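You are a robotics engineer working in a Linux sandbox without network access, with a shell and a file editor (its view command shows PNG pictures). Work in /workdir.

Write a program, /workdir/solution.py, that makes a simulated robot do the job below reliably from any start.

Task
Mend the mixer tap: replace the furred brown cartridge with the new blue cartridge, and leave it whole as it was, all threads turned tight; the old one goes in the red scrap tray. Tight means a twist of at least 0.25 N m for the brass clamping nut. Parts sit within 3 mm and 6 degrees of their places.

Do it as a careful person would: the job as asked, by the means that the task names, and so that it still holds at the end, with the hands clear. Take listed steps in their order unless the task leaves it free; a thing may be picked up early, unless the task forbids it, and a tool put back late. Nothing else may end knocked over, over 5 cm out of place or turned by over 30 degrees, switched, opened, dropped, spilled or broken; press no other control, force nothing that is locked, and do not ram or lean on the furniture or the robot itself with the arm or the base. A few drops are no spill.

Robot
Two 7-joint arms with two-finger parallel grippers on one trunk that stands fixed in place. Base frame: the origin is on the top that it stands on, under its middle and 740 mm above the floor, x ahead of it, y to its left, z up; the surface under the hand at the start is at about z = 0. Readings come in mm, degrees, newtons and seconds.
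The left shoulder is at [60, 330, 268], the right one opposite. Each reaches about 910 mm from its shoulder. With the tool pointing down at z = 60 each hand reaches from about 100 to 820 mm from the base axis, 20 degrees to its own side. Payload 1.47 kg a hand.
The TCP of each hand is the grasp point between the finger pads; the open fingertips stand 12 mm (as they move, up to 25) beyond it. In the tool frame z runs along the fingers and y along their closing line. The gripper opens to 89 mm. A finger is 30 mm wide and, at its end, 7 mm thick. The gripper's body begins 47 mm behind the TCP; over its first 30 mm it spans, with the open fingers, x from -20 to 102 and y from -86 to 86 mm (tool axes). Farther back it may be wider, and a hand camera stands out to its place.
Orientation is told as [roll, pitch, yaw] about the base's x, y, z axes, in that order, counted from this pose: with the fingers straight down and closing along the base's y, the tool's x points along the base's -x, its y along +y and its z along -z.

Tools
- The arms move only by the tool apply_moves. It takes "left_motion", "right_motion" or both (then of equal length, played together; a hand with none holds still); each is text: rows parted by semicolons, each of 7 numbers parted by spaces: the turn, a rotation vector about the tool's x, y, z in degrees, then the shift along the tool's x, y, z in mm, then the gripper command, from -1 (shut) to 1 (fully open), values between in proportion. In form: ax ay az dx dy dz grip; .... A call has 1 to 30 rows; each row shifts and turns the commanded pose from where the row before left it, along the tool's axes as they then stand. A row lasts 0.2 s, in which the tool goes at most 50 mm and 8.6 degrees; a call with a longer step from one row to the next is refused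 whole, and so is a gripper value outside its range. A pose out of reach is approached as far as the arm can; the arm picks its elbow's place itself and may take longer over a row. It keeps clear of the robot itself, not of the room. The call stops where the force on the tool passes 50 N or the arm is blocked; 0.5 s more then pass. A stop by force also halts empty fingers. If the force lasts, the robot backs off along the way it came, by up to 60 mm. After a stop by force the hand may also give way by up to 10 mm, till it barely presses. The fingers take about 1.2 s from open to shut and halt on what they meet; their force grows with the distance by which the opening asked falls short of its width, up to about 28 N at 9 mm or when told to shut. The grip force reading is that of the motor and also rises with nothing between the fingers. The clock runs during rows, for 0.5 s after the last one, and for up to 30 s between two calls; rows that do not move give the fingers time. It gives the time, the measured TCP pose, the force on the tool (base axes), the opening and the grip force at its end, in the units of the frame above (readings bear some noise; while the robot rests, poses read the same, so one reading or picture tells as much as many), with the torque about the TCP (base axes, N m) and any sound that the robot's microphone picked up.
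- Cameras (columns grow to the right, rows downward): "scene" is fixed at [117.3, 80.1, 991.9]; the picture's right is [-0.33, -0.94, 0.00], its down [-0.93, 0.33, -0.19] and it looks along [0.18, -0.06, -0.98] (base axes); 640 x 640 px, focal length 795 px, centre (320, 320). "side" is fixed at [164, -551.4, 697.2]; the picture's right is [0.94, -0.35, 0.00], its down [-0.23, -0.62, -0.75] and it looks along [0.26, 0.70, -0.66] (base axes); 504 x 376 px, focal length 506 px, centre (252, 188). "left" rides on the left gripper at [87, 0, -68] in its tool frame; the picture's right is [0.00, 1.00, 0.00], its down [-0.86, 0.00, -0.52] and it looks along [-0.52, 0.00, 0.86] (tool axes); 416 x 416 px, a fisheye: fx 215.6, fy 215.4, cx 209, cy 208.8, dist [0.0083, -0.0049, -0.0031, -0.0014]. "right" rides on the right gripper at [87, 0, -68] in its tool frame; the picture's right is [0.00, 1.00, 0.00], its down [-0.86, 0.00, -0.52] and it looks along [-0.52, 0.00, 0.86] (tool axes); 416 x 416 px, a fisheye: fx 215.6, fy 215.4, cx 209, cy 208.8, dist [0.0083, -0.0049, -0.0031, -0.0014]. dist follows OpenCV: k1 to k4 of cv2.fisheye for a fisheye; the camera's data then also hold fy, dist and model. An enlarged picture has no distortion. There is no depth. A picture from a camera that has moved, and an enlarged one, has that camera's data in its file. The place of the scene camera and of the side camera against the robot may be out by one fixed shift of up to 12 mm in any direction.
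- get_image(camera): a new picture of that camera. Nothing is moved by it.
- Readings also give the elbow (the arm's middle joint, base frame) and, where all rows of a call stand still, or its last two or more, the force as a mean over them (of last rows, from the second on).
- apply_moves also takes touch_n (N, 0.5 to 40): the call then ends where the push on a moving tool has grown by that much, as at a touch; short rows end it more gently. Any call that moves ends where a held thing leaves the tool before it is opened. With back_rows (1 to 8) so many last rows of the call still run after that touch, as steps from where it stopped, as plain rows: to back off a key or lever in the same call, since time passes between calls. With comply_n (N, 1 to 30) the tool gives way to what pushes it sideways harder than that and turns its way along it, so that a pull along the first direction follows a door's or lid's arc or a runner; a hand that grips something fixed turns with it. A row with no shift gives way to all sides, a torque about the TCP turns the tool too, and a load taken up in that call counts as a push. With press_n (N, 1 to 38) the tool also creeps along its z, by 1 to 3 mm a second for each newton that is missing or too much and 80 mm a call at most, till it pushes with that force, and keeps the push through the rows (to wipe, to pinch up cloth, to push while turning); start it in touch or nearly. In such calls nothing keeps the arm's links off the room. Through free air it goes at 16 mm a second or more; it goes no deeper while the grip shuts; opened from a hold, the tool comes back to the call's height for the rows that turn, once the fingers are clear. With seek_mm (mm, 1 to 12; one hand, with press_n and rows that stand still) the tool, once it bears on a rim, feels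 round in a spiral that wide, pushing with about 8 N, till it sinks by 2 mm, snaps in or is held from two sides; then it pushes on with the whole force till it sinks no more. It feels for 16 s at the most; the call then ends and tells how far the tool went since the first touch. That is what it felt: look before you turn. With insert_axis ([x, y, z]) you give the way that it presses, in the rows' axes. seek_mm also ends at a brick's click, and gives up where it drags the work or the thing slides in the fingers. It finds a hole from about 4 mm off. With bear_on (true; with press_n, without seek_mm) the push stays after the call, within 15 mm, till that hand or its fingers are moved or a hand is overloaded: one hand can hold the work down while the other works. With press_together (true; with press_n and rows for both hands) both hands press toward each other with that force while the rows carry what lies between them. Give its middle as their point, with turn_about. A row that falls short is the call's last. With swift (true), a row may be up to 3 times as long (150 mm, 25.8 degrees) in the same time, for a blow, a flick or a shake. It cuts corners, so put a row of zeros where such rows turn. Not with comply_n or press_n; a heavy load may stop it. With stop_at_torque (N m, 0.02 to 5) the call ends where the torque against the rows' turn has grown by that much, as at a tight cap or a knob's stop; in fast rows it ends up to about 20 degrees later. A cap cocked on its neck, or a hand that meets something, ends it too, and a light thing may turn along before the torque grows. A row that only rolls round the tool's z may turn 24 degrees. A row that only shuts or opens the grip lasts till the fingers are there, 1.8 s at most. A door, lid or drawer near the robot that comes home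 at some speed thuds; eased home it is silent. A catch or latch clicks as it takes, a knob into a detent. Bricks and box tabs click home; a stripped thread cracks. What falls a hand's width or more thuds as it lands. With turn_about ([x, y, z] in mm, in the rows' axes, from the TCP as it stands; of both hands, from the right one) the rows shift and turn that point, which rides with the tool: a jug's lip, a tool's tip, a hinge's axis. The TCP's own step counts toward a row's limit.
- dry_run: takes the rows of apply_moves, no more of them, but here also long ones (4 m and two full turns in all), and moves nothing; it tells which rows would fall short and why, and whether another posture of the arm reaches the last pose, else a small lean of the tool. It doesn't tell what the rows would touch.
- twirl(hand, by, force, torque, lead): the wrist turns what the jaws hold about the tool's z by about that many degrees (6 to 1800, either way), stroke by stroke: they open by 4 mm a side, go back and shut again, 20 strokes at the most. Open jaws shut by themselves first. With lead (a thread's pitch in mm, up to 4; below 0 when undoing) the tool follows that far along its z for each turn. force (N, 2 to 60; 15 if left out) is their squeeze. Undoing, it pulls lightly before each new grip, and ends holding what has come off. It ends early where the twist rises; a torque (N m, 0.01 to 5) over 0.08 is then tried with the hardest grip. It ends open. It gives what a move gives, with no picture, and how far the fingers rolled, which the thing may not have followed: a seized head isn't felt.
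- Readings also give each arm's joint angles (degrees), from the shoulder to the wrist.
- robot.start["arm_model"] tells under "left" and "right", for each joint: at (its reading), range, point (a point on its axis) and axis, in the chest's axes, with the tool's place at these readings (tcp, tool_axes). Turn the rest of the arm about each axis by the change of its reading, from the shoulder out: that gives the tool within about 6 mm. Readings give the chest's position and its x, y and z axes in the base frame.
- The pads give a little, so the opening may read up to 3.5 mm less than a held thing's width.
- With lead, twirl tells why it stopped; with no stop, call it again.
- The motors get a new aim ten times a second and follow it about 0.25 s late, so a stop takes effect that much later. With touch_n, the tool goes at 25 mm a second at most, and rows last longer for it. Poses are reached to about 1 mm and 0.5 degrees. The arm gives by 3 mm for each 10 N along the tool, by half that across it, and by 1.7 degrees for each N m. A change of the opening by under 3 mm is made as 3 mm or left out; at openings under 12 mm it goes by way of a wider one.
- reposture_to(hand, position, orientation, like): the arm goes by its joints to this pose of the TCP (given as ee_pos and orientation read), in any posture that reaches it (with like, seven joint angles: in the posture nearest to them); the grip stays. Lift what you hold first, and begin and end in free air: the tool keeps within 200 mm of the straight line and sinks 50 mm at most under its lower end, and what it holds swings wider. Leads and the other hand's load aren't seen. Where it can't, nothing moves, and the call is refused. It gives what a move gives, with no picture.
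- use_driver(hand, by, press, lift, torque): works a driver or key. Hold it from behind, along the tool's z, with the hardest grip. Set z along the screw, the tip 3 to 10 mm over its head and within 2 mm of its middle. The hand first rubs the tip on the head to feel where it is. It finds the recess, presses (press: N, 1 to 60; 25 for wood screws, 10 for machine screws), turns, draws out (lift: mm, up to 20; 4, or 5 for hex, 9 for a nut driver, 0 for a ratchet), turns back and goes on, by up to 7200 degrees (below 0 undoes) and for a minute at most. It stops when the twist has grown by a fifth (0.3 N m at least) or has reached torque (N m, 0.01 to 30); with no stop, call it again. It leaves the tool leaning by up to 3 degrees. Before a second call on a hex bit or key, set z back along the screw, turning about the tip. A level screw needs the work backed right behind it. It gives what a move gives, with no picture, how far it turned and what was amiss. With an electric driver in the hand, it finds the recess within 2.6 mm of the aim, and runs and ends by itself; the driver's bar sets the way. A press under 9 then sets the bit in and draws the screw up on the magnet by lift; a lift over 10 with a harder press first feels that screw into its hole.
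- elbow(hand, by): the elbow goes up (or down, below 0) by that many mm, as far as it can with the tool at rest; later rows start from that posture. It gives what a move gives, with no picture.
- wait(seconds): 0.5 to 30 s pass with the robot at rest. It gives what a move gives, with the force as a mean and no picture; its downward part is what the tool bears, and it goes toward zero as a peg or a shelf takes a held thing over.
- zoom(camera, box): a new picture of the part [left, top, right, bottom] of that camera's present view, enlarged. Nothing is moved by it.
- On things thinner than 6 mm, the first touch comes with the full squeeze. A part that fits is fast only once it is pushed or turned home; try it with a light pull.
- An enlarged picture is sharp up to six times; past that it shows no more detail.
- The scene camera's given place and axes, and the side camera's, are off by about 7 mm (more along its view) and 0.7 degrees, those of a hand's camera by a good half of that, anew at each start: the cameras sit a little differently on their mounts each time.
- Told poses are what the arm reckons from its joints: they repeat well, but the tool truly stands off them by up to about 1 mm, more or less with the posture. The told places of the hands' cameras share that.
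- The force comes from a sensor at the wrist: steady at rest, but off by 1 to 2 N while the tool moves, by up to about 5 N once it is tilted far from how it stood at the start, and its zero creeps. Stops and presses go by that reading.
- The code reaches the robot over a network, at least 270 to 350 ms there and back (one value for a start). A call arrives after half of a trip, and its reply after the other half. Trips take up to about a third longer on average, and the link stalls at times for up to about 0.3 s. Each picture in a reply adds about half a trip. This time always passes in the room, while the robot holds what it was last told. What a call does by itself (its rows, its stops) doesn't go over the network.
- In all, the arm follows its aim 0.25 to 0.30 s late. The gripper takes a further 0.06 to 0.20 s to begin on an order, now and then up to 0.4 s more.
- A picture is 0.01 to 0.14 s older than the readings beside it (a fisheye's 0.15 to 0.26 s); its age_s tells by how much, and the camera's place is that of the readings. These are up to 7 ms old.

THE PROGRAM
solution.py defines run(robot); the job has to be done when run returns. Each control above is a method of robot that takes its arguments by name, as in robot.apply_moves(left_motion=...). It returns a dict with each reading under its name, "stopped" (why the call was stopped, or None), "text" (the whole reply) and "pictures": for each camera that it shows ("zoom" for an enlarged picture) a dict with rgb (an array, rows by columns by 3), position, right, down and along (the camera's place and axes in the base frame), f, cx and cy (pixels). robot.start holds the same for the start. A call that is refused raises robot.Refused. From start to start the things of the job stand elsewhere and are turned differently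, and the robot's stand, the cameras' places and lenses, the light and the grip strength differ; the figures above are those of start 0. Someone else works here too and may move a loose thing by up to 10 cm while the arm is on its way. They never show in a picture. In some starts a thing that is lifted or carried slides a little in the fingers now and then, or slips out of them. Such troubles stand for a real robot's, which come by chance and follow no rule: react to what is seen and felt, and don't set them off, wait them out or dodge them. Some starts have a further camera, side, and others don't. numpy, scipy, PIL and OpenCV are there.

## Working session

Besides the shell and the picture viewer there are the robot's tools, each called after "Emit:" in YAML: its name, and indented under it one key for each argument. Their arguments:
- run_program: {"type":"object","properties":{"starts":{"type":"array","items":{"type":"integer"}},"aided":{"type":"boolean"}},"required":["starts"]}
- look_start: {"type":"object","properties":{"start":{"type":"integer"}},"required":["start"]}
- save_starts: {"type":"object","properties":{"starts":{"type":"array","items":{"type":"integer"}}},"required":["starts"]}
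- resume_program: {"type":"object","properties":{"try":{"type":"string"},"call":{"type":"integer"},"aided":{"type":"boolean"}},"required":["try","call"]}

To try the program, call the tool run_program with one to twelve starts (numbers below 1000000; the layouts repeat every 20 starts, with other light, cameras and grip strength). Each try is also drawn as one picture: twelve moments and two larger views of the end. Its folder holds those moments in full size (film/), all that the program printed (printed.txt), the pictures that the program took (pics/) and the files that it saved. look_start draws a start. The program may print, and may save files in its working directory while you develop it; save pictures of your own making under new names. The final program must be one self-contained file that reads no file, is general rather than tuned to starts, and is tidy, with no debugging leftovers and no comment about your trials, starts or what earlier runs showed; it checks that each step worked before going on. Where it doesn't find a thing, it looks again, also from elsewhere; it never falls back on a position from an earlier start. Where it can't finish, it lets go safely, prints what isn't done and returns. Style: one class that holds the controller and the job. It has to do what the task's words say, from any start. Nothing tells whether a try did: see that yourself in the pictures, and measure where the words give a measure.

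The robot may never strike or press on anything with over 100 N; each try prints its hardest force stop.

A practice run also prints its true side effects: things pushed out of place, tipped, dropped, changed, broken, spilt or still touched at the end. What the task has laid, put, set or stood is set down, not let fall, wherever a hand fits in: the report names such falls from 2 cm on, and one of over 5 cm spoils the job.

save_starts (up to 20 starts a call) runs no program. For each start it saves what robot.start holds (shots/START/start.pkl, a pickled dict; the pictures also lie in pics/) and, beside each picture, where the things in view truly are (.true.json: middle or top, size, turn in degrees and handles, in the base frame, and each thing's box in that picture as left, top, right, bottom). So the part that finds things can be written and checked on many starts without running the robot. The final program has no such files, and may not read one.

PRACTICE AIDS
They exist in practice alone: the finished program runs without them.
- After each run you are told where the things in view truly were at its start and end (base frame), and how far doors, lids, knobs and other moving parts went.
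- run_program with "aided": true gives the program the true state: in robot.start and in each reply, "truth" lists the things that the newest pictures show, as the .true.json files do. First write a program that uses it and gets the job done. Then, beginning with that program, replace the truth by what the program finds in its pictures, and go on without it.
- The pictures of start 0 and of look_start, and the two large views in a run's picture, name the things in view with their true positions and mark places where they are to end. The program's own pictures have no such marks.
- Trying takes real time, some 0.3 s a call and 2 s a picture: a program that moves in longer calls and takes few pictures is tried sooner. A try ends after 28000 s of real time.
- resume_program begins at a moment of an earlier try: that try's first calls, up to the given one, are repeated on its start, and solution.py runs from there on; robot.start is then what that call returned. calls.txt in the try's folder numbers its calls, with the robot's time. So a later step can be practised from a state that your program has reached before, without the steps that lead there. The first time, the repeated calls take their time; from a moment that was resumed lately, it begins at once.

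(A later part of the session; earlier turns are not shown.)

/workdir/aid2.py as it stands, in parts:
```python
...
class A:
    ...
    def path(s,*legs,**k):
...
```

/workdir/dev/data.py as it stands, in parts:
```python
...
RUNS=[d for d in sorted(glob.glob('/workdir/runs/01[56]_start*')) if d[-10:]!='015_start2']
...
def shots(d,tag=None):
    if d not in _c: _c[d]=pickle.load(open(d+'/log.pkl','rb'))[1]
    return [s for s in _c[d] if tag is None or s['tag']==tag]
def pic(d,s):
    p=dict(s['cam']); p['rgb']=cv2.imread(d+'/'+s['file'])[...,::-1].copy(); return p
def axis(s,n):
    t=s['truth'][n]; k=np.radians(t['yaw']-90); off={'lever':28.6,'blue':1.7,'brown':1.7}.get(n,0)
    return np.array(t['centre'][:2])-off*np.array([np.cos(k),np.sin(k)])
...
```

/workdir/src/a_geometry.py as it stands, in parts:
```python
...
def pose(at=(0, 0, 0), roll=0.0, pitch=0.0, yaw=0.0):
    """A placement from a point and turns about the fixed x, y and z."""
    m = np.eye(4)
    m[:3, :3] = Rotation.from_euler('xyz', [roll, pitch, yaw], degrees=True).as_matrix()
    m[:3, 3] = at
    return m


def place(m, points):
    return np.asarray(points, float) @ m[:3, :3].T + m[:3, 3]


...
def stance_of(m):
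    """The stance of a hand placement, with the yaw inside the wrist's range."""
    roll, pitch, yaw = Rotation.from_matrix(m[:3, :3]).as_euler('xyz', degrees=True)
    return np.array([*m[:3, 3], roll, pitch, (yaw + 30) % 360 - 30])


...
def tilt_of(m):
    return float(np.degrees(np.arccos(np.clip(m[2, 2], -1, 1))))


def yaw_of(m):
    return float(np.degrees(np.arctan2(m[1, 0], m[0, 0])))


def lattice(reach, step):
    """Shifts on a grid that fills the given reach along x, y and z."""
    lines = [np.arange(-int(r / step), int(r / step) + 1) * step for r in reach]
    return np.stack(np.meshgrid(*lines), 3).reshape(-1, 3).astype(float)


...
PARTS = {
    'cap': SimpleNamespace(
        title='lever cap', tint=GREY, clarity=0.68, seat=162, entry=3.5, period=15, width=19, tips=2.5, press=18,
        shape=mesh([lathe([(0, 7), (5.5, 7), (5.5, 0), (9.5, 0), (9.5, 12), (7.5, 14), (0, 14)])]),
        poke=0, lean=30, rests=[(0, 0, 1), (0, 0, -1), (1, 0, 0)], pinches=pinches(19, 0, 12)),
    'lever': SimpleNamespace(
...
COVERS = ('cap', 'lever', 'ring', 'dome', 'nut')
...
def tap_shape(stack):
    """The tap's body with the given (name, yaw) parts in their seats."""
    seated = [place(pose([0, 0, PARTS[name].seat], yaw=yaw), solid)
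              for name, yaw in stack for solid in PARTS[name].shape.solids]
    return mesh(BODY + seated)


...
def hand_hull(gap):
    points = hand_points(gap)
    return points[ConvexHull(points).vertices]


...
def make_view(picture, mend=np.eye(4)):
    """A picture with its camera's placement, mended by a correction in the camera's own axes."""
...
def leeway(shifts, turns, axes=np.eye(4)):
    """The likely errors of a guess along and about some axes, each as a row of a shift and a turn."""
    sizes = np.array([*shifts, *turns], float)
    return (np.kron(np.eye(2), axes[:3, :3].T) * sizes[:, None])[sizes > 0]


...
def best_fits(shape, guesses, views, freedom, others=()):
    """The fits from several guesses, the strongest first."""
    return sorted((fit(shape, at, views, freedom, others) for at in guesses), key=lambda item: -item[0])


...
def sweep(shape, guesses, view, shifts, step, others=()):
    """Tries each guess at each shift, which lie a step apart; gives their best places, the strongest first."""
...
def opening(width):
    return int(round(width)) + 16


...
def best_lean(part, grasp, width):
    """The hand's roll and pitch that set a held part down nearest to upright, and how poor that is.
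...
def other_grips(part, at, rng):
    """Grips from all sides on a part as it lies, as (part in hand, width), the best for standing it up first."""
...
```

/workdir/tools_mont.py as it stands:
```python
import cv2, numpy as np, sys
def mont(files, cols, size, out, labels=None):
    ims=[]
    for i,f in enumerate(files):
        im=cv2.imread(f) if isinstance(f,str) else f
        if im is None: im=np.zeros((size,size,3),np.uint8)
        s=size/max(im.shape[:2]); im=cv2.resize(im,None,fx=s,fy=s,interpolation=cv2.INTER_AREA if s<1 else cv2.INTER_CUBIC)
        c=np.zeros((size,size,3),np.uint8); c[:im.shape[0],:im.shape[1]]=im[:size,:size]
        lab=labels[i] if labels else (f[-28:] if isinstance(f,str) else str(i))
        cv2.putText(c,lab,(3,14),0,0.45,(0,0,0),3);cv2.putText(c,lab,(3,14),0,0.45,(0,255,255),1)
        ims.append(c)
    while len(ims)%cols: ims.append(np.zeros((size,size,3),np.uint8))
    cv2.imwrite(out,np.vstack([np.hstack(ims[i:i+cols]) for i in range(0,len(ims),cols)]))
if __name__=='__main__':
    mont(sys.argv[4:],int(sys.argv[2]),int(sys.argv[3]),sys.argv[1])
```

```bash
    kind = np.min([1.5 * (tilt / part.lean) ** 2, 5 + ((tilt - 88) / 10) ** 2, 10 + ((tilt - 180) / 30) ** 2], 0)
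    cost = (kind + 0.3 * drop + 0.06 * (place(grasp, part.shape.middle) @ ups - lowest)
            + (leans[:, 0] / 70) ** 2 + (leans[:, 1] / 90) ** 2)
    return float(cost.min()), leans[cost.argmin()]


def other_grips(part, at, rng):
    """Grips from all sides on a part as it lies, as (part in hand, width), the best for standing it up first."""
    floor = place(at, part.shape.hull)[:, 2].min()
    found = []
    for _ in range(6000):
        across, width, length = part.pinches[rng.integers(len(part.pinches))]
        towards = across @ pose(pitch=rng.uniform(0, 360))
        up = (at @ towards)[2, :3]
        if up[2] < 0.25 or abs(up[1]) > 0.8 or up[0] > 0.45:
            continue
        end = fingertip(width)
        for side, depth in rng.uniform((-22, -10), (22, 30), (3, 2)):
            grasp = inv(towards @ pose([side, 0, end - depth]))
            line = place(grasp @ across, np.outer(np.arange(-length / 2, length / 2, 0.5), [0, 0, 1]))
            cover = 0.5 * np.sum((np.abs(line[:, 0]) < 14.5) & (line[:, 2] > 1.5 - end) & (line[:, 2] < 25))
            if cover < 3 or place(at @ inv(grasp), hand_hull(opening(width)))[:, 2].min() < floor + 1.5:
                continue
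            x, y, z = place(grasp, part.shape.points[::5]).T
            if np.any((z > 42) | ((np.abs(x) < 17.5) & (z > -end - 2) & (np.abs(y) > width / 2 + 1))):
                continue
            cost = best_lean(part, grasp, width)[0] + 8 / cover + up[0] ** 2 / 2 + up[1] ** 2
            found.append((cost, grasp, width))
    return [(grasp, width) for _, grasp, width in sorted(found, key=lambda item: item[0])]
E
cat > b_class.py <<'E'


# ---------------------------------------------------------------- the job

OPEN = 89
TOOL = np.diag([-1.0, 1.0, -1.0, 1.0])
SHOULDER = np.array([60.0, 330.0])
RIGHT_REST = np.array([250.0, -420.0, 420.0])
LOOKOUTS = np.array([(370, 110, 340, 0, 0, 0), (300, -60, 340, 0, 0, 90), (320, 380, 340, 0, 0, 90)], float)
TIGHT = 0.45


class TapMender:
    """Controls the robot and does the job.

    A LookupError means that a try failed and is to be made anew; a RuntimeError that the job can't go on."""

    def __init__(self, robot):
        self.robot = robot
        self.rng = np.random.default_rng(0)
        self.reading = robot.start
        self.seen = np.array([*self.reading['left_ee_pos'], *self.reading['left_orientation']])
        self.aim = self.seen.copy()
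        self.gap = OPEN
        self.lens = None
        self.mend = np.eye(4)
        self.lookouts = []
        self.bare = self.ground = np.zeros(GRID.shape[:2], np.float32)
        self.board = None
        self.tap = None
        self.tray = None
        self.stack = dict.fromkeys(('old', *COVERS), 0)
        self.places = {}
        self.held = None
        self.grasp = None
        self.nut_yaw = 0.0

    # ------------------------------------------------------------ moving

    def rows(self, start, end, count):
        frames = [frame(stance) for stance in np.linspace(start, end, count + 1)]
        steps = [TOOL @ inv(a) @ b @ TOOL for a, b in zip(frames, frames[1:])]
        return [[*Rotation.from_matrix(step[:3, :3]).as_rotvec(degrees=True), *step[:3, 3]] for step in steps]

    @staticmethod
    def motion(rows, gap):
        return '; '.join(' '.join(f'{value:.4f}' for value in (*row, 2 * gap / OPEN - 1)) for row in rows)

    def play(self, rows, end, **options):
        """Runs rows that lead to a stance and follows where the arm's aim then is; gives why they stopped."""
        reply = self.reading = self.robot.apply_moves(left_motion=self.motion(rows, self.gap), **options)
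        self.seen = np.array([*reply['left_ee_pos'], *reply['left_orientation']])
        middle = (self.aim[5] + end[5]) / 2
        self.seen[5] = middle + (self.seen[5] - middle + 180) % 360 - 180
        error = self.seen - end
        gain = np.where(np.abs(error) > (1.2, 1.2, 1.2, 0.8, 0.8, 0.8), 1.0, (0.35, 0.35, 0.35, 0.2, 0.2, 0.2))
        if norm(reply['left_force']) > 4 and not reply['stopped']:
            gain[:3] = 0
        if reply['stopped'] or 'press_n' in options:
            gain[2] = 1
        self.aim = end + gain * error
        if self.held:
            self.check_held()
        return reply['stopped']

    def check_held(self):
        """Raises a LookupError if the held part is gone from the fingers."""
        if 'left the tool' in (self.reading['stopped'] or ''):
            self.reading = {**self.robot.wait(seconds=1.5), 'stopped': self.reading['stopped']}
        if self.reading['left_finger_gap'] < 3:
            name = self.let_loose()
            self.move(raised(self.aim, 30), step=15)
            raise LookupError(f'the {PARTS[name].title} slipped out of the fingers')

    def move(self, to, step=40.0, **options):
        """Goes straight to a stance in rows of some length; gives why it was stopped."""
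        while True:
            span = to - self.aim
            count = int(max(norm(span[:3]) / step, np.abs(span[3:]).sum() / 8.3)) + 1
            now = min(count, 30)
            end = self.aim + span * now / count
            stopped = self.play(self.rows(self.aim, end, now), end, **options)
            if stopped and 'left the tool' in stopped:
                continue
            if stopped or now == count:
                return stopped

    def spin(self, by, rise=0.0, step=15.0, **options):
        """Turns the hand about its own axis, counter-clockwise seen from above."""
        count = int(np.ceil(abs(by) / step))
        return self.play([[0, 0, -by / count, 0, 0, -rise / count]] * count, self.aim + [0, 0, rise, 0, 0, by], **options)

    def jaws(self, gap):
        self.gap = gap
        self.play([[0] * 6], self.aim)

    def press(self, force):
        """Pushes along the hand's axis; tells whether something was heard to snap home."""
        self.play([[0] * 6] * 8, self.aim, press_n=force)
        return 'snap' in self.reading['text']

    def swept(self, stance, gap=None):
        """Points of the hand, and of what it holds, at a stance."""
        points = hand_points(int(self.reading['left_finger_gap']) if gap is None else gap)
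        if self.held:
            points = np.concatenate([points, place(self.grasp, PARTS[self.held].shape.points[::9])])
        return place(frame(stance), points)

    def route(self, to):
        """Stances that lead up, over everything on the way and down to a stance."""
        relief = np.maximum(self.relief(), 75)
        way = np.linspace(self.aim, to, 30)
        height = 20 + max(stance[2] - headroom(self.swept(stance), relief) for stance in way)
        stances = [self.aim, raised(self.aim, max(height - self.aim[2], 0)), raised(to, max(height - to[2], 0)), to]
        return [b for a, b in zip(stances, stances[1:]) if np.abs(b - a).max() > 0.5]

    def reaches(self, to, *further):
        """Whether the arm can follow the route to a stance and go on from there."""
        stances = [self.aim, *self.route(to), *further]
        rows = [row for a, b in zip(stances, stances[1:])
                for row in self.rows(a, b, 3 + int(abs(b[5] - a[5]) / 30))]
        return not rows or 'fall short' not in self.robot.dry_run(left_motion=self.motion(rows, self.gap))['text']

    def travel(self, to, gap=None):
        """Follows the route to a stance, gently when loaded; an empty hand takes on a new opening on the way."""
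        for stance in self.route(to):
            upward = norm(stance[:2] - self.aim[:2]) < 5 and stance[2] > self.aim[2]
            if gap is not None and not upward:
                self.gap = gap
            if self.move(stance, step=(14 if upward else 25) if self.held else 40):
                raise LookupError('the hand met something on its way')
        if gap is not None and abs(self.reading['left_finger_gap'] - gap) > 4:
            self.jaws(gap)

    def get_ready(self):
        """Takes the right arm out of the way and gives the left one a posture with room for its wrist."""
        right = frame([*self.reading['right_ee_pos'], *self.reading['right_orientation']]) @ TOOL
        way = place(inv(right), RIGHT_REST)
        count = int(norm(way) / 45) + 1
        self.robot.apply_moves(right_motion=self.motion([[0, 0, 0, *way / count]] * count, OPEN))
        self.move(np.array([*self.aim[:2], 420, 0, 0, 0]))
        if self.reading['left_joint angles'][0] < 20:
            self.reading = self.robot.reposture_to(hand='left', position=[360, 260, 420], orientation=[0, 0, 0],
                                                   like=[65, -42, -30, 115, -20, 100, -140])
            self.aim = np.array([*self.reading['left_ee_pos'], *self.reading['left_orientation']])

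    # ------------------------------------------------------------ what is where

    def things(self, without=None):
        """The (shape, placement) of the tap, the tray and the loose parts, as far as they are known."""
        things = [(PARTS[name].shape, at) for name, at in self.places.items() if name != without]
        if self.tap is not None:
            things.append((tap_shape(tuple(self.stack.items())), self.tap))
        if self.tray is not None:
            things.append((TRAY, self.tray))
        return things

    def relief(self, without=None, ground=None):
        """The height of whatever stands on each map cell."""
        layers = [heights(shape, at) for shape, at in self.things(without)]
        return np.max([self.ground if ground is None else ground, *layers], 0)

    def stack_top(self):
        return tap_shape(tuple(self.stack.items())).hull[:, 2].max()

    def over_tap(self, at):
        x, y, z = place(inv(self.tap), at[:3, 3])
        return np.hypot(x, y) < 35 and z > 60

    def let_loose(self):
        """Notes that the held part now lies about where the hand has it."""
        name, self.held = self.held, None
        self.places[name] = frame(self.seen) @ self.grasp
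        return name

    def free_spots(self):
        """Places on the board with the most room round them."""
        taken = (self.relief() > BOARD_TOP + 1) | ~self.board | (norm(GRID - SHOULDER, axis=2) < 255)
        room = np.minimum(distance_transform_edt(~taken) * CELL, 65)
        return peaks(room - 0.04 * norm(GRID - self.tap[:2, 3], axis=2), 45, 15, 8)

    # ------------------------------------------------------------ looking

    def look(self):
        picture = self.robot.get_image(camera='left')['pictures']['left']
        self.lens = make_view(picture)
        self.lens.mount = inv(frame(self.seen)) @ self.lens.at
        return make_view(picture, self.mend)

    def look_closely(self, point, radius):
        """An enlarged view of what lies round a point."""
        self.lens.at = frame(self.seen) @ self.lens.mount @ self.mend
        half = np.clip(self.lens.focal[0] * np.arctan(radius / norm(point - self.lens.at[:3, 3])), 35, 130)
        centre = np.clip(project(self.lens, point), half + 1, self.lens.size - half - 1)
        box = [int(value) for value in (*(centre - half), *(centre + half))]
        return make_view(self.robot.zoom(camera='left', box=box)['pictures']['zoom'], self.mend)

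    def stand_over(self, spot, name=None, yaw=None, aside=0, apart=False):
        """Brings the hand over a spot so that its camera has a free sight of it.

        With aside the hand stands that far beyond the spot; with apart it looks from another side than now."""
        relief, sight = self.relief(), self.relief(without=name)
        wish = np.clip(self.aim[5] if yaw is None else yaw, 15, 285)
        options = []
        for turn in range(15, 300, 15):
            for beyond in (aside, 85 - aside):
                stance = np.array([*place(pose(spot, yaw=turn), [beyond, 0, 0])[:2], spot[2] + 100, 0, 0, turn])
                stance = raised(stance, max(20 - headroom(self.swept(stance), np.maximum(relief, 75)), 0))
                eye = (frame(stance) @ self.lens.mount)[:3, 3]
                blocked = headroom(np.linspace(spot, eye, 40)[5:], sight) < 0
                same_side = apart and abs((turn - self.aim[5] + 180) % 360 - 180) < 70
                cost = stance[2] + 0.1 * abs(turn - wish) + 200 * blocked + 400 * same_side + 25 * (beyond != aside)
                options.append((cost, stance))
        for _, stance in sorted(options, key=lambda option: option[0])[:24]:
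            if self.reaches(stance):
                self.travel(stance, None if self.held else OPEN)
                return True
        return False

    def spot_tap(self):
        """Finds the tap roughly, from the first lookout that shows it."""
        shape = tap_shape(tuple(self.stack.items()))
        for stance in LOOKOUTS:
            self.travel(stance)
            view = self.look()
            guesses = [pose([*stance[:2], 0], yaw=yaw) for yaw in range(0, 360, 12)]
            guesses = sweep(shape, guesses, view, lattice((200, 260, 0), 7), 7)[:4]
            worth, at = best_fits(shape, guesses, [view], leeway((5, 5, 8), (0, 0, 4)))[0]
            if worth > 0.35:
                self.tap = pose([*at[:2, 3], 0], yaw=yaw_of(at))
                return
        raise RuntimeError('the tap was not found')

    def tap_stance(self, turn=0.0, height=225.0):
        """The stance over the tap; at no turn the camera is on the side of the spout."""
        return stance_of(self.tap @ pose([0, 0, height], yaw=180 + turn))

    def calibrate(self):
        """Finds how the camera truly sits on the hand, from views of the tap's cap from five sides."""
        cap = PARTS['cap']
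        middle = np.array([0, 0, cap.seat + 10.0])
        for _ in range(3):
            sights = []
            for x, z, *turns in ((0, 225, 0, 0, 0), (0, 225, 0, 0, 100), (0, 225, 0, 0, 200),
                                 (0, 235, 0, -20, 200), (40, 260, 15, 0, 100)):
                self.travel(np.array([self.tap[0, 3] + x, self.tap[1, 3], z, *turns]))
                view = self.look_closely(place(self.tap, middle), 36)
                guess = self.tap @ pose([0, 0, cap.seat])
                guess = sweep(cap.shape, [guess], view, lattice((22, 22, 0), 1.2), 1.2)[0]
                at = fit(cap.shape, guess, [view], leeway((2, 2, 3), (0, 0, 0)))[1]
                sights.append((view.at @ inv(self.mend), place(inv(view.at) @ at, [0, 0, 10])))

            def misses(x):
                errors = [place(inv(told @ frame(x[:6])), x[6:] + middle) - seen for told, seen in sights]
                errors = [e - 0.7 * unit(seen) * (e @ unit(seen)) for e, (_, seen) in zip(errors, sights)]
                return np.r_[np.concatenate(errors) / 0.15, x[:3] / 6, x[3:6] / 0.4, x[8] / 0.5]

            result = least_squares(misses, np.r_[np.zeros(6), self.tap[:3, 3]], loss='soft_l1', f_scale=3)
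            self.mend, self.tap = frame(result.x[:6]), pose(result.x[6:], yaw=yaw_of(self.tap))
            if np.abs(result.fun[:15]).max() < 5:
                return
        raise RuntimeError('the hand camera could not be calibrated')

    def survey(self):
        """Maps the board and what stands about it, and keeps the views for telling later what has changed."""
        for stance in LOOKOUTS:
            self.travel(stance)
            self.lookouts.append((stance, self.look()))
        maps = []
        for _, view in self.lookouts:
            pixels, shows = level_pixels(view, BOARD_TOP / 2)
            rough = norm(view.tone - cv2.GaussianBlur(view.tone, (0, 0), 3), axis=2)
            maps.append((sample(view.tint, pixels), sample(rough, pixels) < 0.06, shows))

        def plain(near):
            """The cells that some view shows smooth and in the usual colour of the given ones."""
            return np.any([shows & smooth & (norm(tint - np.median(tint[near & shows], 0), axis=2) < 0.04)
                           for tint, smooth, shows in maps if np.any(near & shows)], 0)

        at, sides = largest_box(plain(within(self.tap, (190, 400)) & ~within(self.tap, (220, 180))))
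        self.board = within(at, sides + 6)
        table = plain(within(at, sides + 160) & ~within(at, sides + 30)) | within(at, sides + 16)
        self.bare = BOARD_TOP * self.board.astype(np.float32)
        for centre, radius in (((0, 0), 62), (SHOULDER, 75), (SHOULDER * [1, -1], 75)):
            self.bare[norm(GRID - centre, axis=2) < radius] = 110
        self.ground = self.bare
        self.tray = next(filter(lambda at: at is not None, (self.tray_in(view) for _, view in self.lookouts)), None)
        if self.tray is not None:
            table |= within(self.tray, TRAY.size[:2] + 50)
        shown = np.any([shows for *_, shows in maps], 0)
        clutter = cv2.morphologyEx((shown & ~table).astype(np.uint8), cv2.MORPH_OPEN, np.ones((25, 25))) > 0
        self.ground = np.maximum(self.bare, self.clutter_heights(clutter, maps[0][0]))

    @staticmethod
    def clutter_heights(clutter, tint):
        """A safe guess at heights: coloured patches are heaps of cloth, pale ones stand up and lean back."""
        cloth = norm(tint - GREY, axis=2) > 0.25
        heap = np.minimum(1.5 * CELL * distance_transform_edt(clutter), 50)
        depth = np.cumsum(clutter & ~cloth & (GRID[..., 0] > 300), 0) * CELL
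        return np.maximum(heap, np.minimum(1.8 * depth, 280) * clutter).astype(np.float32)

    def tray_in(self, view):
        """The tray's placement, if a wide view shows the whole of it."""
        pixels, shows = level_pixels(view, BOARD_TOP + 25)
        red, blue = np.moveaxis(sample(view.tint, pixels) - TRAY_TINT, 2, 0)
        at, sides = largest_box(shows & (red > -0.4) & (np.abs(blue) < 0.25))
        if np.abs(sides - TRAY.size[:2]).max() > 20:
            return None
        return pose([0, 0, min(self.bare[within(at, sides - 20)].max(), BOARD_TOP)]) @ at

    def find_tray(self):
        """Measures the tray from straight above it."""
        lookouts = list(LOOKOUTS)
        for _ in range(8):
            last = self.tray
            if last is None or not self.stand_over(last[:3, 3] + [0, 0, 50], aside=85):
                if not lookouts:
                    break
                self.travel(lookouts.pop(0))
            self.tray = self.tray_in(self.look())
            if last is not None and self.tray is not None and norm(self.tray[:2, 3] - last[:2, 3]) < 25:
                return
        if self.tray is None:
            raise LookupError('the tray was not found')

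    def measure_tap(self):
        """Measures the tap from where the hand is over it; gives the view."""
        shape = tap_shape(tuple(self.stack.items()))
        others = [(PARTS[name].shape, at) for name, at in self.places.items() if self.over_tap(at)]
        if self.held:
            others.append((PARTS[self.held].shape, frame(self.seen) @ self.grasp))
        view = self.look_closely(place(self.tap, [0, 0, 0.6 * self.stack_top() + 25]), 62)
        worth, at = fit(shape, self.tap, [view], leeway((1.5, 1.5, 0), (0, 0, 1)), others)
        if worth < 0.35:
            guesses = [self.tap @ pose(yaw=yaw) for yaw in range(-24, 25, 6)]
            guesses = sweep(shape, guesses, view, lattice((40, 40, 0), 2), 2)[:3]
            worth, at = best_fits(shape, [at, *guesses], [view], leeway((2, 2, 0), (0, 0, 3)), others)[0]
        if worth < 0.25:
            self.spot_tap()
            raise LookupError('the tap was not where it had been')
        self.tap = at
        return view

    def find_on_tap(self, name):
        """The placement of a part that sits somewhere on the tap's stem, or None."""
        part = PARTS[name]
        self.travel(self.tap_stance(), OPEN)
        views = [self.measure_tap()]
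        others = [(tap_shape(tuple(self.stack.items())), self.tap)]
        turns = np.arange(0, part.period, 15)
        seats = [self.tap @ pose([0, 0, part.seat], yaw=turn) for turn in turns]
        seats = sweep(part.shape, seats, views[0], np.zeros((1, 3)), 2, others)[:4]
        worth, at = best_fits(part.shape, seats, views, leeway((0.4, 0.4, 2), (0.5, 0.5, 5 * (len(turns) > 1))), others)[0]
        if worth > 0.85 * part.clarity:
            return at
        span = (self.stack_top() - part.seat) / 2
        tilts = [np.eye(4)] + [pose(yaw=side) @ pose(pitch=13) @ pose(yaw=-side) for side in range(0, 360, 60)]
        guesses = [self.tap @ pose([0, 0, part.seat + span]) @ tilt @ pose(yaw=turn) for tilt in tilts for turn in turns]
        guesses = sweep(part.shape, guesses, views[0], lattice((6, 6, span + 4), 2), 2)[:6]
        self.travel(self.tap_stance(90))
        views.append(self.look_closely(place(self.tap, [0, 0, part.seat + span + part.shape.middle[2]]), 62))
        worth, at = best_fits(part.shape, [at, *guesses], views, leeway((2, 2, 3), (4, 4, 5 * (len(turns) > 1))), others)[0]
        return at if worth > 0.6 * part.clarity and has_tint(part, at, views[0]) else None

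    def examine(self, name, spot, yaw=None):
        """Looks for a part near a spot, in each way that it can lie; gives the edges' strength and its placement."""
        part, shape = PARTS[name], PARTS[name].shape
        relief = self.relief(without=name)
        around = relief[cells(spot + lattice((20, 20, 0), 10)[:, :2])]
        levels, counts = np.unique(np.minimum(np.round(around / 2) * 2, 40), return_counts=True)
        floors = levels[np.argsort(-counts)[:2]]
        centre = np.array([*spot, floors[0] + shape.size.min() / 2])
        if not self.stand_over(centre, name, yaw):
            return 0.0, None
        view = self.look_closely(centre, norm(shape.size) / 2 + 35)
        guesses = []
        for rest in part.rests:
            lying = pose()
            lying[:3, :3] = Rotation.align_vectors([0, 0, 1], rest)[0].as_matrix()
            lying[:3, 3] = -np.array([*place(lying, shape.middle)[:2], place(lying, shape.hull)[:, 2].min()])
            turns = np.arange(0, part.period if rest[:2] == (0, 0) else 360, 15)
            tries = [pose([*spot, floor], yaw=turn) @ lying for floor in floors for turn in turns]
            guesses += sweep(shape, tries, view, lattice((39, 39, 0), 3), 3)[:4]
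        others = [(other, at) for other, at in self.things(without=name) if norm(at[:2, 3] - spot) < 150]
        found = best_fits(shape, guesses, [view], leeway((2, 2, 1), (3, 3, 5)), others)
        found = [(worth, at) for worth, at in found if has_tint(part, at, view)]
        if not found or found[0][0] < 0.45 * part.clarity:
            return 0.0, None
        views = [view]
        centre = place(found[0][1], shape.middle)
        if self.stand_over(centre, name, apart=True):
            views.append(self.look_closely(centre, norm(shape.size) / 2 + 8))
        found = best_fits(shape, [at for _, at in found[:8]], views, leeway((2, 2, 3), (5, 5, 5)), others)
        worth, at = fit(shape, found[0][1], views, leeway((1, 1, 1), (3, 3, 3)), others)
        return worth, self.settled(shape, at, relief)

    @staticmethod
    def settled(shape, at, relief):
        """A placement without the small errors that would have it hover, sink in or stand askew on a level floor."""
        corners = place(at, shape.hull)
        floor = np.median(relief[cells(corners[corners[:, 2] < corners[:, 2].min() + 3])])
        if abs(corners[:, 2].min() - floor) > 3:
            return at
        if tilt_of(at) < 3.5:
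            at = pose(at[:3, 3], yaw=yaw_of(at))
        return pose([0, 0, floor - place(at, shape.hull)[:, 2].min()]) @ at

    def leads(self, name, view, before, anywhere):
        """Spots of a part's colour that have changed since the survey and, unless anywhere, are no known thing."""
        likeness = np.exp(-norm(view.tint - PARTS[name].tint, axis=2) ** 2 / 0.3 ** 2)
        if name == 'new':
            score = likeness
        else:
            tone = view.tone - np.median(view.tone - before.tone, (0, 1))
            near = np.ones((3, 3))
            change = np.maximum(tone - cv2.dilate(before.tone, near), cv2.erode(before.tone, near) - tone).max(2)
            score = np.clip(change / 0.25 - 0.3, 0, 1) * (likeness + 0.2)
        if not anywhere:
            score = score * (1 - covered_by(view, [(PARTS[other].shape, at) for other, at in self.places.items()]))
        score = score * (1 - covered_by(view, [(PARTS['dome'].shape, self.tap @ pose([0, 0, z])) for z in (82, 135)]
                                        + [(PARTS['lever'].shape, self.tap @ pose([0, 0, PARTS['lever'].seat]))]))
        pixels, shows = level_pixels(view, BOARD_TOP + 12)
        return peaks(cv2.GaussianBlur(sample(score.astype(np.float32), pixels) * shows, (0, 0), 4), 45, 0.08, 4)

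    def search(self, name):
        """Looks for a part from every lookout, first where nothing else is known to be."""
        good = 0.65 * PARTS[name].clarity
        best, tried = (0.0, None), []
        for anywhere in (False, True):
            for stance, before in self.lookouts:
                self.travel(stance, OPEN)
                for spot in self.leads(name, self.look(), before, anywhere):
                    if all(norm(spot - other) > 20 for other in tried):
                        tried.append(spot)
                        best = max(best, self.examine(name, spot), key=lambda item: item[0])
                        if best[0] > good:
                            return best[1]
            at = self.find_on_tap(name) if not anywhere and name not in self.stack else None
            if at is not None:
                return at
        if best[0] < 0.75 * good:
            raise LookupError(f'the {PARTS[name].title} was not found')
        return best[1]

    def find(self, name):
        """Where a loose part is now: it is looked for where it was last, then everywhere."""
        part, at = PARTS[name], self.places.get(name)
        if at is not None and self.over_tap(at):
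            at = self.find_on_tap(name)
        elif at is not None:
            worth, at = self.examine(name, place(at, part.shape.middle)[:2], (yaw_of(at) + 210) % 360 - 30)
            at = at if worth > 0.65 * part.clarity else None
        self.places.pop(name, None)
        self.places[name] = self.search(name) if at is None else at
        return self.places[name]

    def measure_grasp(self):
        """Measures how the held part sits in the fingers."""
        part, hand = PARTS[self.held], frame(self.seen)
        shape, expected = part.shape, hand @ self.grasp
        pivot = place(expected, [0, 0, shape.middle[2]])
        view = self.look_closely(pivot, max(shape.size[1:]) / 2 + 13)
        others = [(pads(round(self.reading['left_finger_gap'])), hand)]
        keyed = part.period == 360
        guesses = [nudge(expected, hand[:3, 3] - 10 * hand[:3, 2], np.r_[0, 0, 0, swing * hand[:3, 1]]) @ pose(yaw=turn)
                   for swing in range(-40, 41, 8) for turn in (range(-24, 25, 8) if keyed else [0])]
        guesses = sweep(shape, guesses, view, lattice((9, 0, 18), 1.5) @ hand[:3, :3].T, 1.5, others)[:3]
        freedom = np.vstack([leeway((1.5, 0.4, 3), (0.5, 3, 0), hand), leeway((0, 0, 0), (0, 0, 6 * keyed), expected)])
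        worth, at = best_fits(shape, [expected, *guesses], [view], freedom, others)[0]
        worth, at = fit(shape, at, [view], 0.4 * freedom, others)
        if worth > 0.55 * part.clarity:
            self.grasp = inv(hand) @ at
        return worth > 0.55 * part.clarity

    # ------------------------------------------------------------ handling

    def choose_grip(self, name, at):
        """A grip that is free and in reach, as (part in hand, width, whether it is the plain one)."""
        part = PARTS[name]
        turns = sorted(np.arange(-180, 180, 60 if name == 'nut' else 15), key=abs)
        if name == 'lever':
            turns = [turn for turn in turns if abs(np.sin(np.radians(turn))) < 0.55]
        plain = [(plain_grip(part, turn), part.width) for turn in turns] if tilt_of(at) < 25 else []
        for ground in (self.ground, self.bare):
            free, crowded = self.relief(name, ground), self.relief(ground=ground)
            for is_plain in (True, False):
                asked = []
                for grasp, width in plain if is_plain else other_grips(part, at, self.rng):
                    stance, before = stance_of(at @ inv(grasp)), stance_of(at @ inv(grasp) @ pose([0, 0, 35]))
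                    if (len(asked) > 40 or any(np.abs(stance - other)[3:].max() < 12 for other in asked)
                            or headroom(self.swept(stance, opening(width)), free) < 0.8
                            or headroom(self.swept(before, opening(width)), crowded) < 0.8):
                        continue
                    asked.append(stance)
                    if self.reaches(before, stance):
                        return grasp, width, is_plain
        raise LookupError(f'the hand can\'t get at the {part.title}')

    def pick_up(self, name):
        """Finds a part, grips it and frees it; tells whether it is held in the plain grip."""
        at = self.find(name)
        grasp, width, is_plain = self.choose_grip(name, at)
        stance, before = stance_of(at @ inv(grasp)), stance_of(at @ inv(grasp) @ pose([0, 0, 35]))
        self.travel(before, opening(width))
        self.move(stance, step=5, touch_n=6)
        if norm(self.aim[:3] - stance[:3]) < 4:
            self.jaws(0)
        if self.gap or abs(self.reading['left_finger_gap'] - width) > 4.5:
            self.jaws(opening(width))
            self.move(before, step=15)
            raise LookupError(f'the fingers missed the {PARTS[name].title}')
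        self.held, self.grasp = name, grasp
        del self.places[name]
        if name == 'nut' and self.over_tap(at):
            self.unscrew(PARTS['nut'].seat + THREAD - place(inv(self.tap), at[:3, 3])[2])
        elif self.move(raised(self.aim, 10), step=2):
            self.let_go()
            raise LookupError(f'the {PARTS[name].title} would not come up')
        return is_plain

    def let_go(self):
        """Opens the fingers and draws them back off the part."""
        self.let_loose()
        self.jaws(min(opening(self.reading['left_finger_gap']), OPEN))
        self.move(stance_of(frame(self.aim) @ pose([0, 0, 35])), step=12)

    def landing(self, spots):
        """A free and reachable stance that has the held part just on the floor at one of the spots."""
        part, width = PARTS[self.held], self.reading['left_finger_gap']
        lean = best_lean(part, self.grasp, width)[1]
        relief, asked = self.relief(), 0
        for spot in spots:
            floor = relief[cells(spot)]
            for yaw in sorted([self.aim[5], *range(15, 300, 15)], key=lambda yaw: abs(yaw - self.aim[5])):
                stance = np.array([0, 0, 0, *lean, yaw])
                stance[:2] = spot - place(frame(stance) @ self.grasp, part.shape.middle)[:2]
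                stance[2] = floor - self.swept(stance, opening(width))[:, 2].min()
                points = self.swept(stance, opening(width))
                if headroom(points, np.where(relief > floor + 1, relief + 8, 0)) < -0.5 or asked > 60:
                    continue
                asked += 1
                if self.reaches(raised(stance, 20), stance):
                    return spot, stance
        raise LookupError(f'there is no room to set the {part.title} down')

    def set_down(self, spots):
        """Sets the held part down by touch at one of the spots, as near to upright as the grip allows."""
        spot, stance = self.landing(spots)
        self.travel(raised(stance, 95))
        measured = self.measure_grasp()
        spot, stance = self.landing([spot, *spots])
        self.travel(raised(stance, 20 if measured else 50))
        self.move(raised(stance, -15), step=3, touch_n=3)
        self.let_go()

    def fetch(self, name):
        """Gets a part into the plain grip, moving it and standing it up first if need be."""
        for _ in range(7):
            if self.pick_up(name):
                return
            self.set_down(self.free_spots())
        raise LookupError(f'the {PARTS[name].title} could not be stood up')

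    def regrip(self, by):
        """Lets go of the nut, turns the hand by a whole number of its flats and takes it again."""
        name, self.held = self.held, None
        to = np.array([*self.tap[:2, 3], self.seen[2], 0, 0, self.aim[5] + by])
        self.jaws(62)
        self.spin(by, step=20)
        self.move(to)
        rest = self.twist()
        self.held = name
        self.jaws(0)
        return rest

    def twist(self, count=1):
        """The torque about the upright."""
        readings = [self.reading] + [self.robot.wait(seconds=0.5) for _ in range(count - 1)]
        return float(np.median([reading['left_ft_torque'][2] for reading in readings]))

    def unscrew(self, depth):
        """Turns the gripped nut out of some depth of thread, and on until a light pull takes it up."""
        left = 360 * depth / PITCH + 120 if depth > -1.5 else 0
        if depth > THREAD - 1:
            self.spin(12, step=3)
        for _ in range(9):
            if left <= 0:
                if not self.move(raised(self.aim, 5), step=0.7, touch_n=7):
                    return
                left = 240
            if self.aim[5] > 180:
                self.regrip(-60 * int((self.aim[5] + 15) / 60))
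            by = min(max(left, 30), 305 - self.aim[5])
            self.spin(by, rise=by * PITCH / 360)
            left -= by
        self.let_go()
        raise LookupError('the nut would not come off')

    def screw_tight(self):
        """Runs the nut down its thread and pulls it tight."""
        rest, turned = 0.0, 0.0
        for _ in range(10):
            if self.aim[5] < 60:
                rest = self.regrip(60 * int((310 - self.aim[5]) / 60))
            start = self.aim[5]
            near_seat = turned + start > 360 * THREAD / PITCH - 90
            stopped = self.spin(10 - start, step=10 if near_seat else 13, press_n=4, stop_at_torque=0.35)
            for step in range(16 if stopped else 0):
                twist = self.twist(5) - rest
                if twist > TIGHT:
                    return
                if step > 5 and twist < 0.12:
                    break
                self.spin(-1.5)
            turned += start - self.aim[5]
        self.let_go()
        raise LookupError('the nut did not come tight')

    def seat_stance(self, name, height):
        """The stance that holds the part on the tap's axis, turned as it belongs, with its foot at a height."""
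        part = PARTS[name]
        yaw, wish = (self.nut_yaw + 17, 280) if name == 'nut' else (0, self.tap_stance()[5])
        stances = [stance_of(self.tap @ pose([0, 0, height], yaw=yaw + turn) @ inv(self.grasp))
                   for turn in np.arange(0, 360, part.period)]
        return min(stances, key=lambda stance: abs(stance[5] - wish))

    def enter(self, name):
        """Lowers the held part onto the tap by touch, measuring anew whenever it lands on a rim."""
        part, top = PARTS[name], self.stack_top()
        for aside in ((0, 0), (0, 0), (0.9, 0), (-0.9, 0), (0, 0.9), (0, -0.9)):
            self.travel(self.seat_stance(name, top + 40))
            measured = self.measure_grasp()
            offset = place(self.grasp, [0, 0, part.tips]) - [0, 0, -fingertip(part.width)]
            if not measured or tilt_of(self.grasp) > 15 or norm(offset) > 9:
                raise LookupError(f'the {part.title} sits badly in the fingers')
            self.measure_tap()
            shift = np.array([*aside, 0, 0, 0, 0])
            seated = self.seat_stance(name, part.seat) + shift
            for height in (top + 14, top + 5):
                self.move(self.seat_stance(name, height) + shift, step=12)
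            self.move(raised(seated, -4), step=3, touch_n=4)
            if self.aim[2] < seated[2] + part.entry:
                return
            self.move(raised(self.aim, 6), step=3)
        raise LookupError(f'the {part.title} would not go on')

    def poke(self, name):
        """Pushes a snap fit home with the fingertips on its top."""
        part = PARTS[name]
        on_top = self.tap_stance(height=part.seat + part.shape.size[2] + fingertip(part.poke))
        self.travel(raised(on_top, 12), part.poke)
        self.move(raised(on_top, -12), step=3, touch_n=4)
        self.press(32)
        self.move(raised(on_top, 35), step=12)

    def misfit(self, name):
        """How far a part just let go of stands above its seat; without end if it is askew or not there."""
        part, at = PARTS[name], self.find_on_tap(name)
        if at is None:
            return np.inf
        self.places[name] = at
        at = inv(self.tap) @ at
        askew = tilt_of(at) > 4.5 or norm(at[:2, 3]) > 2.5 or (part.period == 360 and abs(yaw_of(at)) > 5.5)
        return np.inf if askew else at[2, 3] - part.seat

    # ------------------------------------------------------------ steps

    def take_off(self, name):
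        """Takes a cover off the tap and parks it on the board."""
        self.unseat(name)
        self.fetch(name)
        self.set_down(self.free_spots())

    def unseat(self, name):
        if name in self.stack:
            self.places[name] = self.tap @ pose([0, 0, PARTS[name].seat], yaw=self.stack.pop(name))
            if name == 'nut':
                self.nut_yaw = yaw_of(inv(self.tap) @ self.find('nut'))

    def scrap(self, name):
        """Sees to it that the old cartridge ends up in the tray."""
        if name in self.stack or not self.in_tray(name):
            self.unseat(name)
            self.fetch(name)
            self.find_tray()
            self.set_down([place(self.tray, [x, 0, 0])[:2] for x in (0, 15, -15)])
            if not self.in_tray(name):
                raise LookupError(f'the {PARTS[name].title} is not in the tray')

    def in_tray(self, name):
        self.find_tray()
        x, y, z = place(inv(self.tray) @ self.find(name), PARTS[name].shape.middle)
        return abs(x) < 42 and abs(y) < 32 and z < 55

    def put_on(self, name):
        """Fits a part to the tap and checks that it is home."""
        part = PARTS[name]
        self.fetch(name)
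        self.enter(name)
        if name == 'nut':
            self.screw_tight()
        snapped = name != 'nut' and self.press(part.press)
        self.let_go()
        high = self.misfit(name)
        if part.poke is not None and high < part.entry and (not snapped or high > 1.5):
            self.poke(name)
            high = self.misfit(name)
        if high > 1.6:
            raise LookupError(f'the {part.title} is not home')
        self.stack[name] = round(yaw_of(inv(self.tap) @ self.places.pop(name))) % 60 if name == 'nut' else 0

    def empty_hand(self):
        """Puts down whatever is still held, on the board if it can."""
        if self.held:
            try:
                self.set_down(self.free_spots())
            except (LookupError, self.robot.Refused):
                if self.held:
                    self.move(raised(self.aim, -250), step=5, touch_n=3)
                    self.let_go()

    def persist(self, step, name):
        """Repeats a step until it has worked."""
        for _ in range(7):
            try:
                self.empty_hand()
                return step(name)
            except (LookupError, self.robot.Refused) as trouble:
                print(f'Trying again: {trouble}.')
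        raise RuntimeError('it went wrong too often')

    def run(self):
        steps = ([(f'take off the {PARTS[name].title}', self.take_off, name) for name in COVERS]
                 + [('put the old cartridge in the tray', self.scrap, 'old')]
                 + [(f'fit the {PARTS[name].title}', self.put_on, name) for name in ('new', *COVERS[::-1])]
                 + [('check the tray', self.scrap, 'old')])
        try:
            self.get_ready()
            self.spot_tap()
            self.calibrate()
            self.survey()
            while steps:
                self.persist(*steps[0][1:])
                steps.pop(0)
            print('The tap is mended and the old cartridge is in the tray.')
        except (RuntimeError, LookupError, self.robot.Refused) as trouble:
            print(f'Stopped: {trouble}. Not done: {"; ".join(words for words, *_ in steps)}.')
        try:
            self.empty_hand()
            self.move(raised(self.aim, max(300 - self.aim[2], 0)))
        except (LookupError, self.robot.Refused) as trouble:
            print(f'The hand could not be drawn clear: {trouble}.')


def run(robot):
    TapMender(robot).run()
E
cat a_geometry.py b_class.py > core.py; python -c "
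import time;t=time.time();import core;print(time.time()-t)"; wc core.py
```

```text
0.9392640590667725
 1265  7735 64295 core.py
```

```bash
cd /workdir/src; python - <<'E'
import re
s=open('b_class.py').read()
s=s.replace("""        steps = ([(f'take off the""","""        steps = ([('find the new cartridge', self.find, 'new')]
                 + [(f'take off the""")
open('b_class.py','w').write(s)
E
cat a_geometry.py b_class.py > core.py
cat > o1.py <<'E'
import sys,time; sys.path.insert(0,'/workdir/dev')
from data import RUNS,shots,pic,axis
from core import *
np.set_printoptions(suppress=True,precision=1,linewidth=200)
shape=tap_shape(tuple(dict.fromkeys(('old',*COVERS),0).items()))
for d in RUNS[::2]:
    s=shots(d,'survey')[0]; view=make_view(pic(d,s)); t=time.time()
    g=[pose([370,110,0],yaw=y) for y in range(0,360,12)]
    g=sweep(shape,g,view,lattice((200,260,0),7),7)[:4]
    f=best_fits(shape,g,[view],leeway((5,5,8),(0,0,4)))
    print(d[-8:],[(round(w,2),round(yaw_of(a))) for w,a in f],f[0][1][:3,3]-[*axis(s,'cap'),0],round(time.time()-t,1))
rng=np.random.default_rng(0)
for n,part in PARTS.items():
    if n=='old': continue
    for rest in part.rests:
        at=pose(); at[:3,:3]=Rotation.align_vectors([0,0,1],rest)[0].as_matrix(); t=time.time()
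        G=other_grips(part,at,rng)
        print(n,rest,len(G),round(time.time()-t,1),'s')
        for g,w in G[:2]:
            c,l=best_lean(part,g,w); H=pose(roll=l[0],pitch=l[1])
            print('     w',w,'pick',stance_of(at@inv(g))[3:],'place',l,'cost %.1f tilt %.0f'%(c,tilt_of(H@g)),'drop %.1f'%(place(H@g,part.shape.hull)[:,2].min()-place(H,hand_hull(opening(w)))[:,2].min()))
E
python o1.py
```

```text
5_start1 [(0.63, -179), (0.61, 180), (0.61, 179), (0.47, 0)] [-2.3 -0.3  0.9] 3.4
5_start4 [(0.66, 180), (0.64, -180), (0.63, -180), (0.5, -1)] [-2.5 -9.4 -3.1] 3.3
_start11 [(0.66, 180), (0.64, 180), (0.45, 0), (0.25, 24)] [ 3.3  1.2 -0.3] 3.1
_start13 [(0.64, -179), (0.63, -179), (0.62, -179), (0.48, 1)] [ 0.7 -6.7  1.6] 4.3
_start15 [(0.63, 180), (0.62, 180), (0.62, 179), (0.42, -1)] [-1.9 -1.7 -0.3] 4.3
6_start5 [(0.63, 180), (0.62, 180), (0.44, 0), (0.34, -82)] [-1.4 -3.8  0.4] 3.9
6_start7 [(0.6, -180), (0.58, -179), (0.57, -180), (0.44, 0)] [ 3.5 -2.5 -5.3] 3.0
6_start9 [(0.63, 180), (0.61, 180), (0.6, 180), (0.45, 0)] [ 2.4 -1.4  4.1] 3.1
cap (0, 0, 1) 211 0.4 s
     w 19 pick [  0.   -0.4 120. ] place [ 0.  -0.4] cost 0.4 tilt 0 drop -1.8
     w 19 pick [  0.   -5.4 240. ] place [-0.  -5.4] cost 0.4 tilt 0 drop -1.6
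cap (0, 0, -1) 339 0.4 s
     w 19 pick [ -0.   70.4 330. ] place [  0. -20.] cost 6.0 tilt 90 drop 0.2
     w 19 pick [ -0.  64. 120.] place [  0. -20.] cost 6.8 tilt 96 drop 0.7
cap (1, 0, 0) 42 0.3 s
     w 19 pick [  0. -10.   0.] place [ 0. 70.] cost 1.3 tilt 10 drop -4.6
     w 19 pick [  0.  -12.2   0. ] place [ 0. 65.] cost 1.3 tilt 13 drop -1.5
lever (0, 0, 1) 432 0.5 s
     w 18 pick [ 0.  -1.2  0. ] place [0. 0.] cost 0.9 tilt 1 drop -13.4
     w 18 pick [ 0.  -5.1  0. ] place [0. 0.] cost 0.9 tilt 5 drop -11.2
lever (-0.17, 1, 0) 113 0.3 s
     w 41.5 pick [ 50.5  63.2 326.9] place [  0. -10.] cost 1.1 tilt 8 drop -0.9
     w 41.5 pick [ 47.7  61.9 323.7] place [  0. -10.] cost 1.2 tilt 10 drop -0.9
lever (-0.17, -1, 0) 91 0.3 s
     w 41.5 pick [-42.3  58.9  42.5] place [  0. -15.] cost 1.1 tilt 9 drop -3.3
     w 41.5 pick [ 20.7 -10.8 256.3] place [ 0. 55.] cost 2.5 tilt 23 drop -0.5
lever (-0.12, 0, -1) 1123 0.6 s
     w 41.5 pick [ 15.6  67.4 314.6] place [-20. -20.] cost 6.2 tilt 87 drop -1.2
     w 41.5 pick [-14.1  61.9  62.4] place [  5. -25.] cost 6.2 tilt 91 drop -7.7
lever (-0.08, 0.47, -0.88) 649 0.5 s
     w 41.5 pick [ 14.7  49.4 272.9] place [ 20. -15.] cost 6.1 tilt 87 drop -5.0
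     w 41.5 pick [ 16.   53.  274.5] place [ 20. -10.] cost 6.1 tilt 88 drop -4.8
lever (-0.08, -0.47, -0.88) 650 0.5 s
     w 41.5 pick [ 10.7 -26.4 273.6] place [20. 35.] cost 6.4 tilt 90 drop -1.4
     w 41.5 pick [ 10.5 -24.8 273.9] place [20. 35.] cost 6.5 tilt 91 drop -4.3
ring (0, 0, 1) 282 0.4 s
     w 36 pick [  0.   -0.4 105. ] place [-0.  -0.4] cost 0.4 tilt 0 drop -1.7
     w 36 pick [ -0.    5.6 285. ] place [0.  5.6] cost 0.4 tilt 0 drop -1.6
ring (1, 0, 0) 187 0.3 s
     w 36 pick [  0.  -11.8   0. ] place [ 0. 65.] cost 1.2 tilt 13 drop -1.3
     w 36 pick [ -0.   63.2 180. ] place [  0. -10.] cost 0.9 tilt 17 drop -1.2
dome (0, 0, 1) 2364 1.1 s
     w 55 pick [  0.    1.4 180. ] place [-0.   1.4] cost 1.2 tilt 0 drop -1.7
     w 55 pick [ 0.  -1.8 90. ] place [-0.  -1.8] cost 1.2 tilt 0 drop -1.8
dome (0, 0, -1) 3060 1.2 s
     w 55 pick [ -0.  66. 240.] place [  0. -25.] cost 6.7 tilt 89 drop -4.0
     w 55 pick [ -0.   66.7 150. ] place [  5. -25.] cost 6.8 tilt 88 drop -14.0
dome (1, 0, 0) 705 0.4 s
     w 55 pick [ -0.   73.1 180. ] place [  0. -15.] cost 1.3 tilt 2 drop -1.4
     w 55 pick [ -0.   75.2 180. ] place [  0.  -14.8] cost 1.3 tilt 0 drop -7.0
nut (0, 0, 1) 1323 0.7 s
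     w 49 pick [  0.   -0.3 330. ] place [ 0.  -0.3] cost 0.9 tilt 0 drop -2.1
     w 49 pick [  0.   -4.2 270. ] place [-0.  -4.2] cost 0.9 tilt 0 drop -2.0
nut (0, 0, -1) 1888 0.8 s
     w 49 pick [ -0.   68.6 210. ] place [ 10. -25.] cost 6.3 tilt 86 drop -7.2
     w 42.5 pick [  0.   69.1 240. ] place [  5. -25.] cost 6.3 tilt 86 drop -13.2
nut (0, 1, 0) 447 0.3 s
     w 49 pick [  0.  69. 270.] place [  0. -15.] cost 1.0 tilt 6 drop -3.2
     w 49 pick [ -0.   67.6 270. ] place [  0. -20.] cost 0.9 tilt 2 drop -6.8
new (0, 0, 1) 1285 0.7 s
     w 21 pick [ 0.  -1.3 30. ] place [-0.  -1.3] cost 2.3 tilt 0 drop -37.9
     w 21 pick [-0.   1.7 60. ] place [-0.   1.7] cost 2.3 tilt 0 drop -37.7
new (1, 0, 0) 130 0.3 s
     w 30 pick [ -0.   64.7 180. ] place [ -0. -25.] cost 2.4 tilt 0 drop -8.6
     w 21 pick [  0.  -12.3   0. ] place [ 0. 75.] cost 3.2 tilt 3 drop -27.7
new (1, 1.7, 0) 43 0.3 s
     w 21 pick [  1.5  72.1 241. ] place [ -0.  -17.9] cost 2.4 tilt 0 drop -34.5
     w 21 pick [ -0.5 -21.3  59.7] place [-0.  68.7] cost 2.9 tilt 0 drop -38.9
new (1, -1.7, 0) 52 0.3 s
     w 21 pick [ -1.3  68.5 119.3] place [  0.  -21.4] cost 2.4 tilt 0 drop -37.0
     w 30 pick [ 35.7  64.5 153.4] place [  0.  -21.2] cost 2.4 tilt 0 drop -15.0
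new (-1, 1.7, 0) 71 0.3 s
     w 21 pick [ -1.1  65.7 299.4] place [ -0.  -24.3] cost 2.4 tilt 0 drop -35.4
     w 21 pick [ -1.1  66.  299.4] place [ -0. -24.] cost 2.4 tilt 0 drop -35.0
new (-1, -1.7, 0) 66 0.3 s
     w 21 pick [ -0.5 -25.8 239.8] place [-0.  64.2] cost 2.9 tilt 0 drop -38.5
     w 30 pick [-39.1  66.6  22.8] place [ -0.  -18.6] cost 2.4 tilt 0 drop -15.9
```

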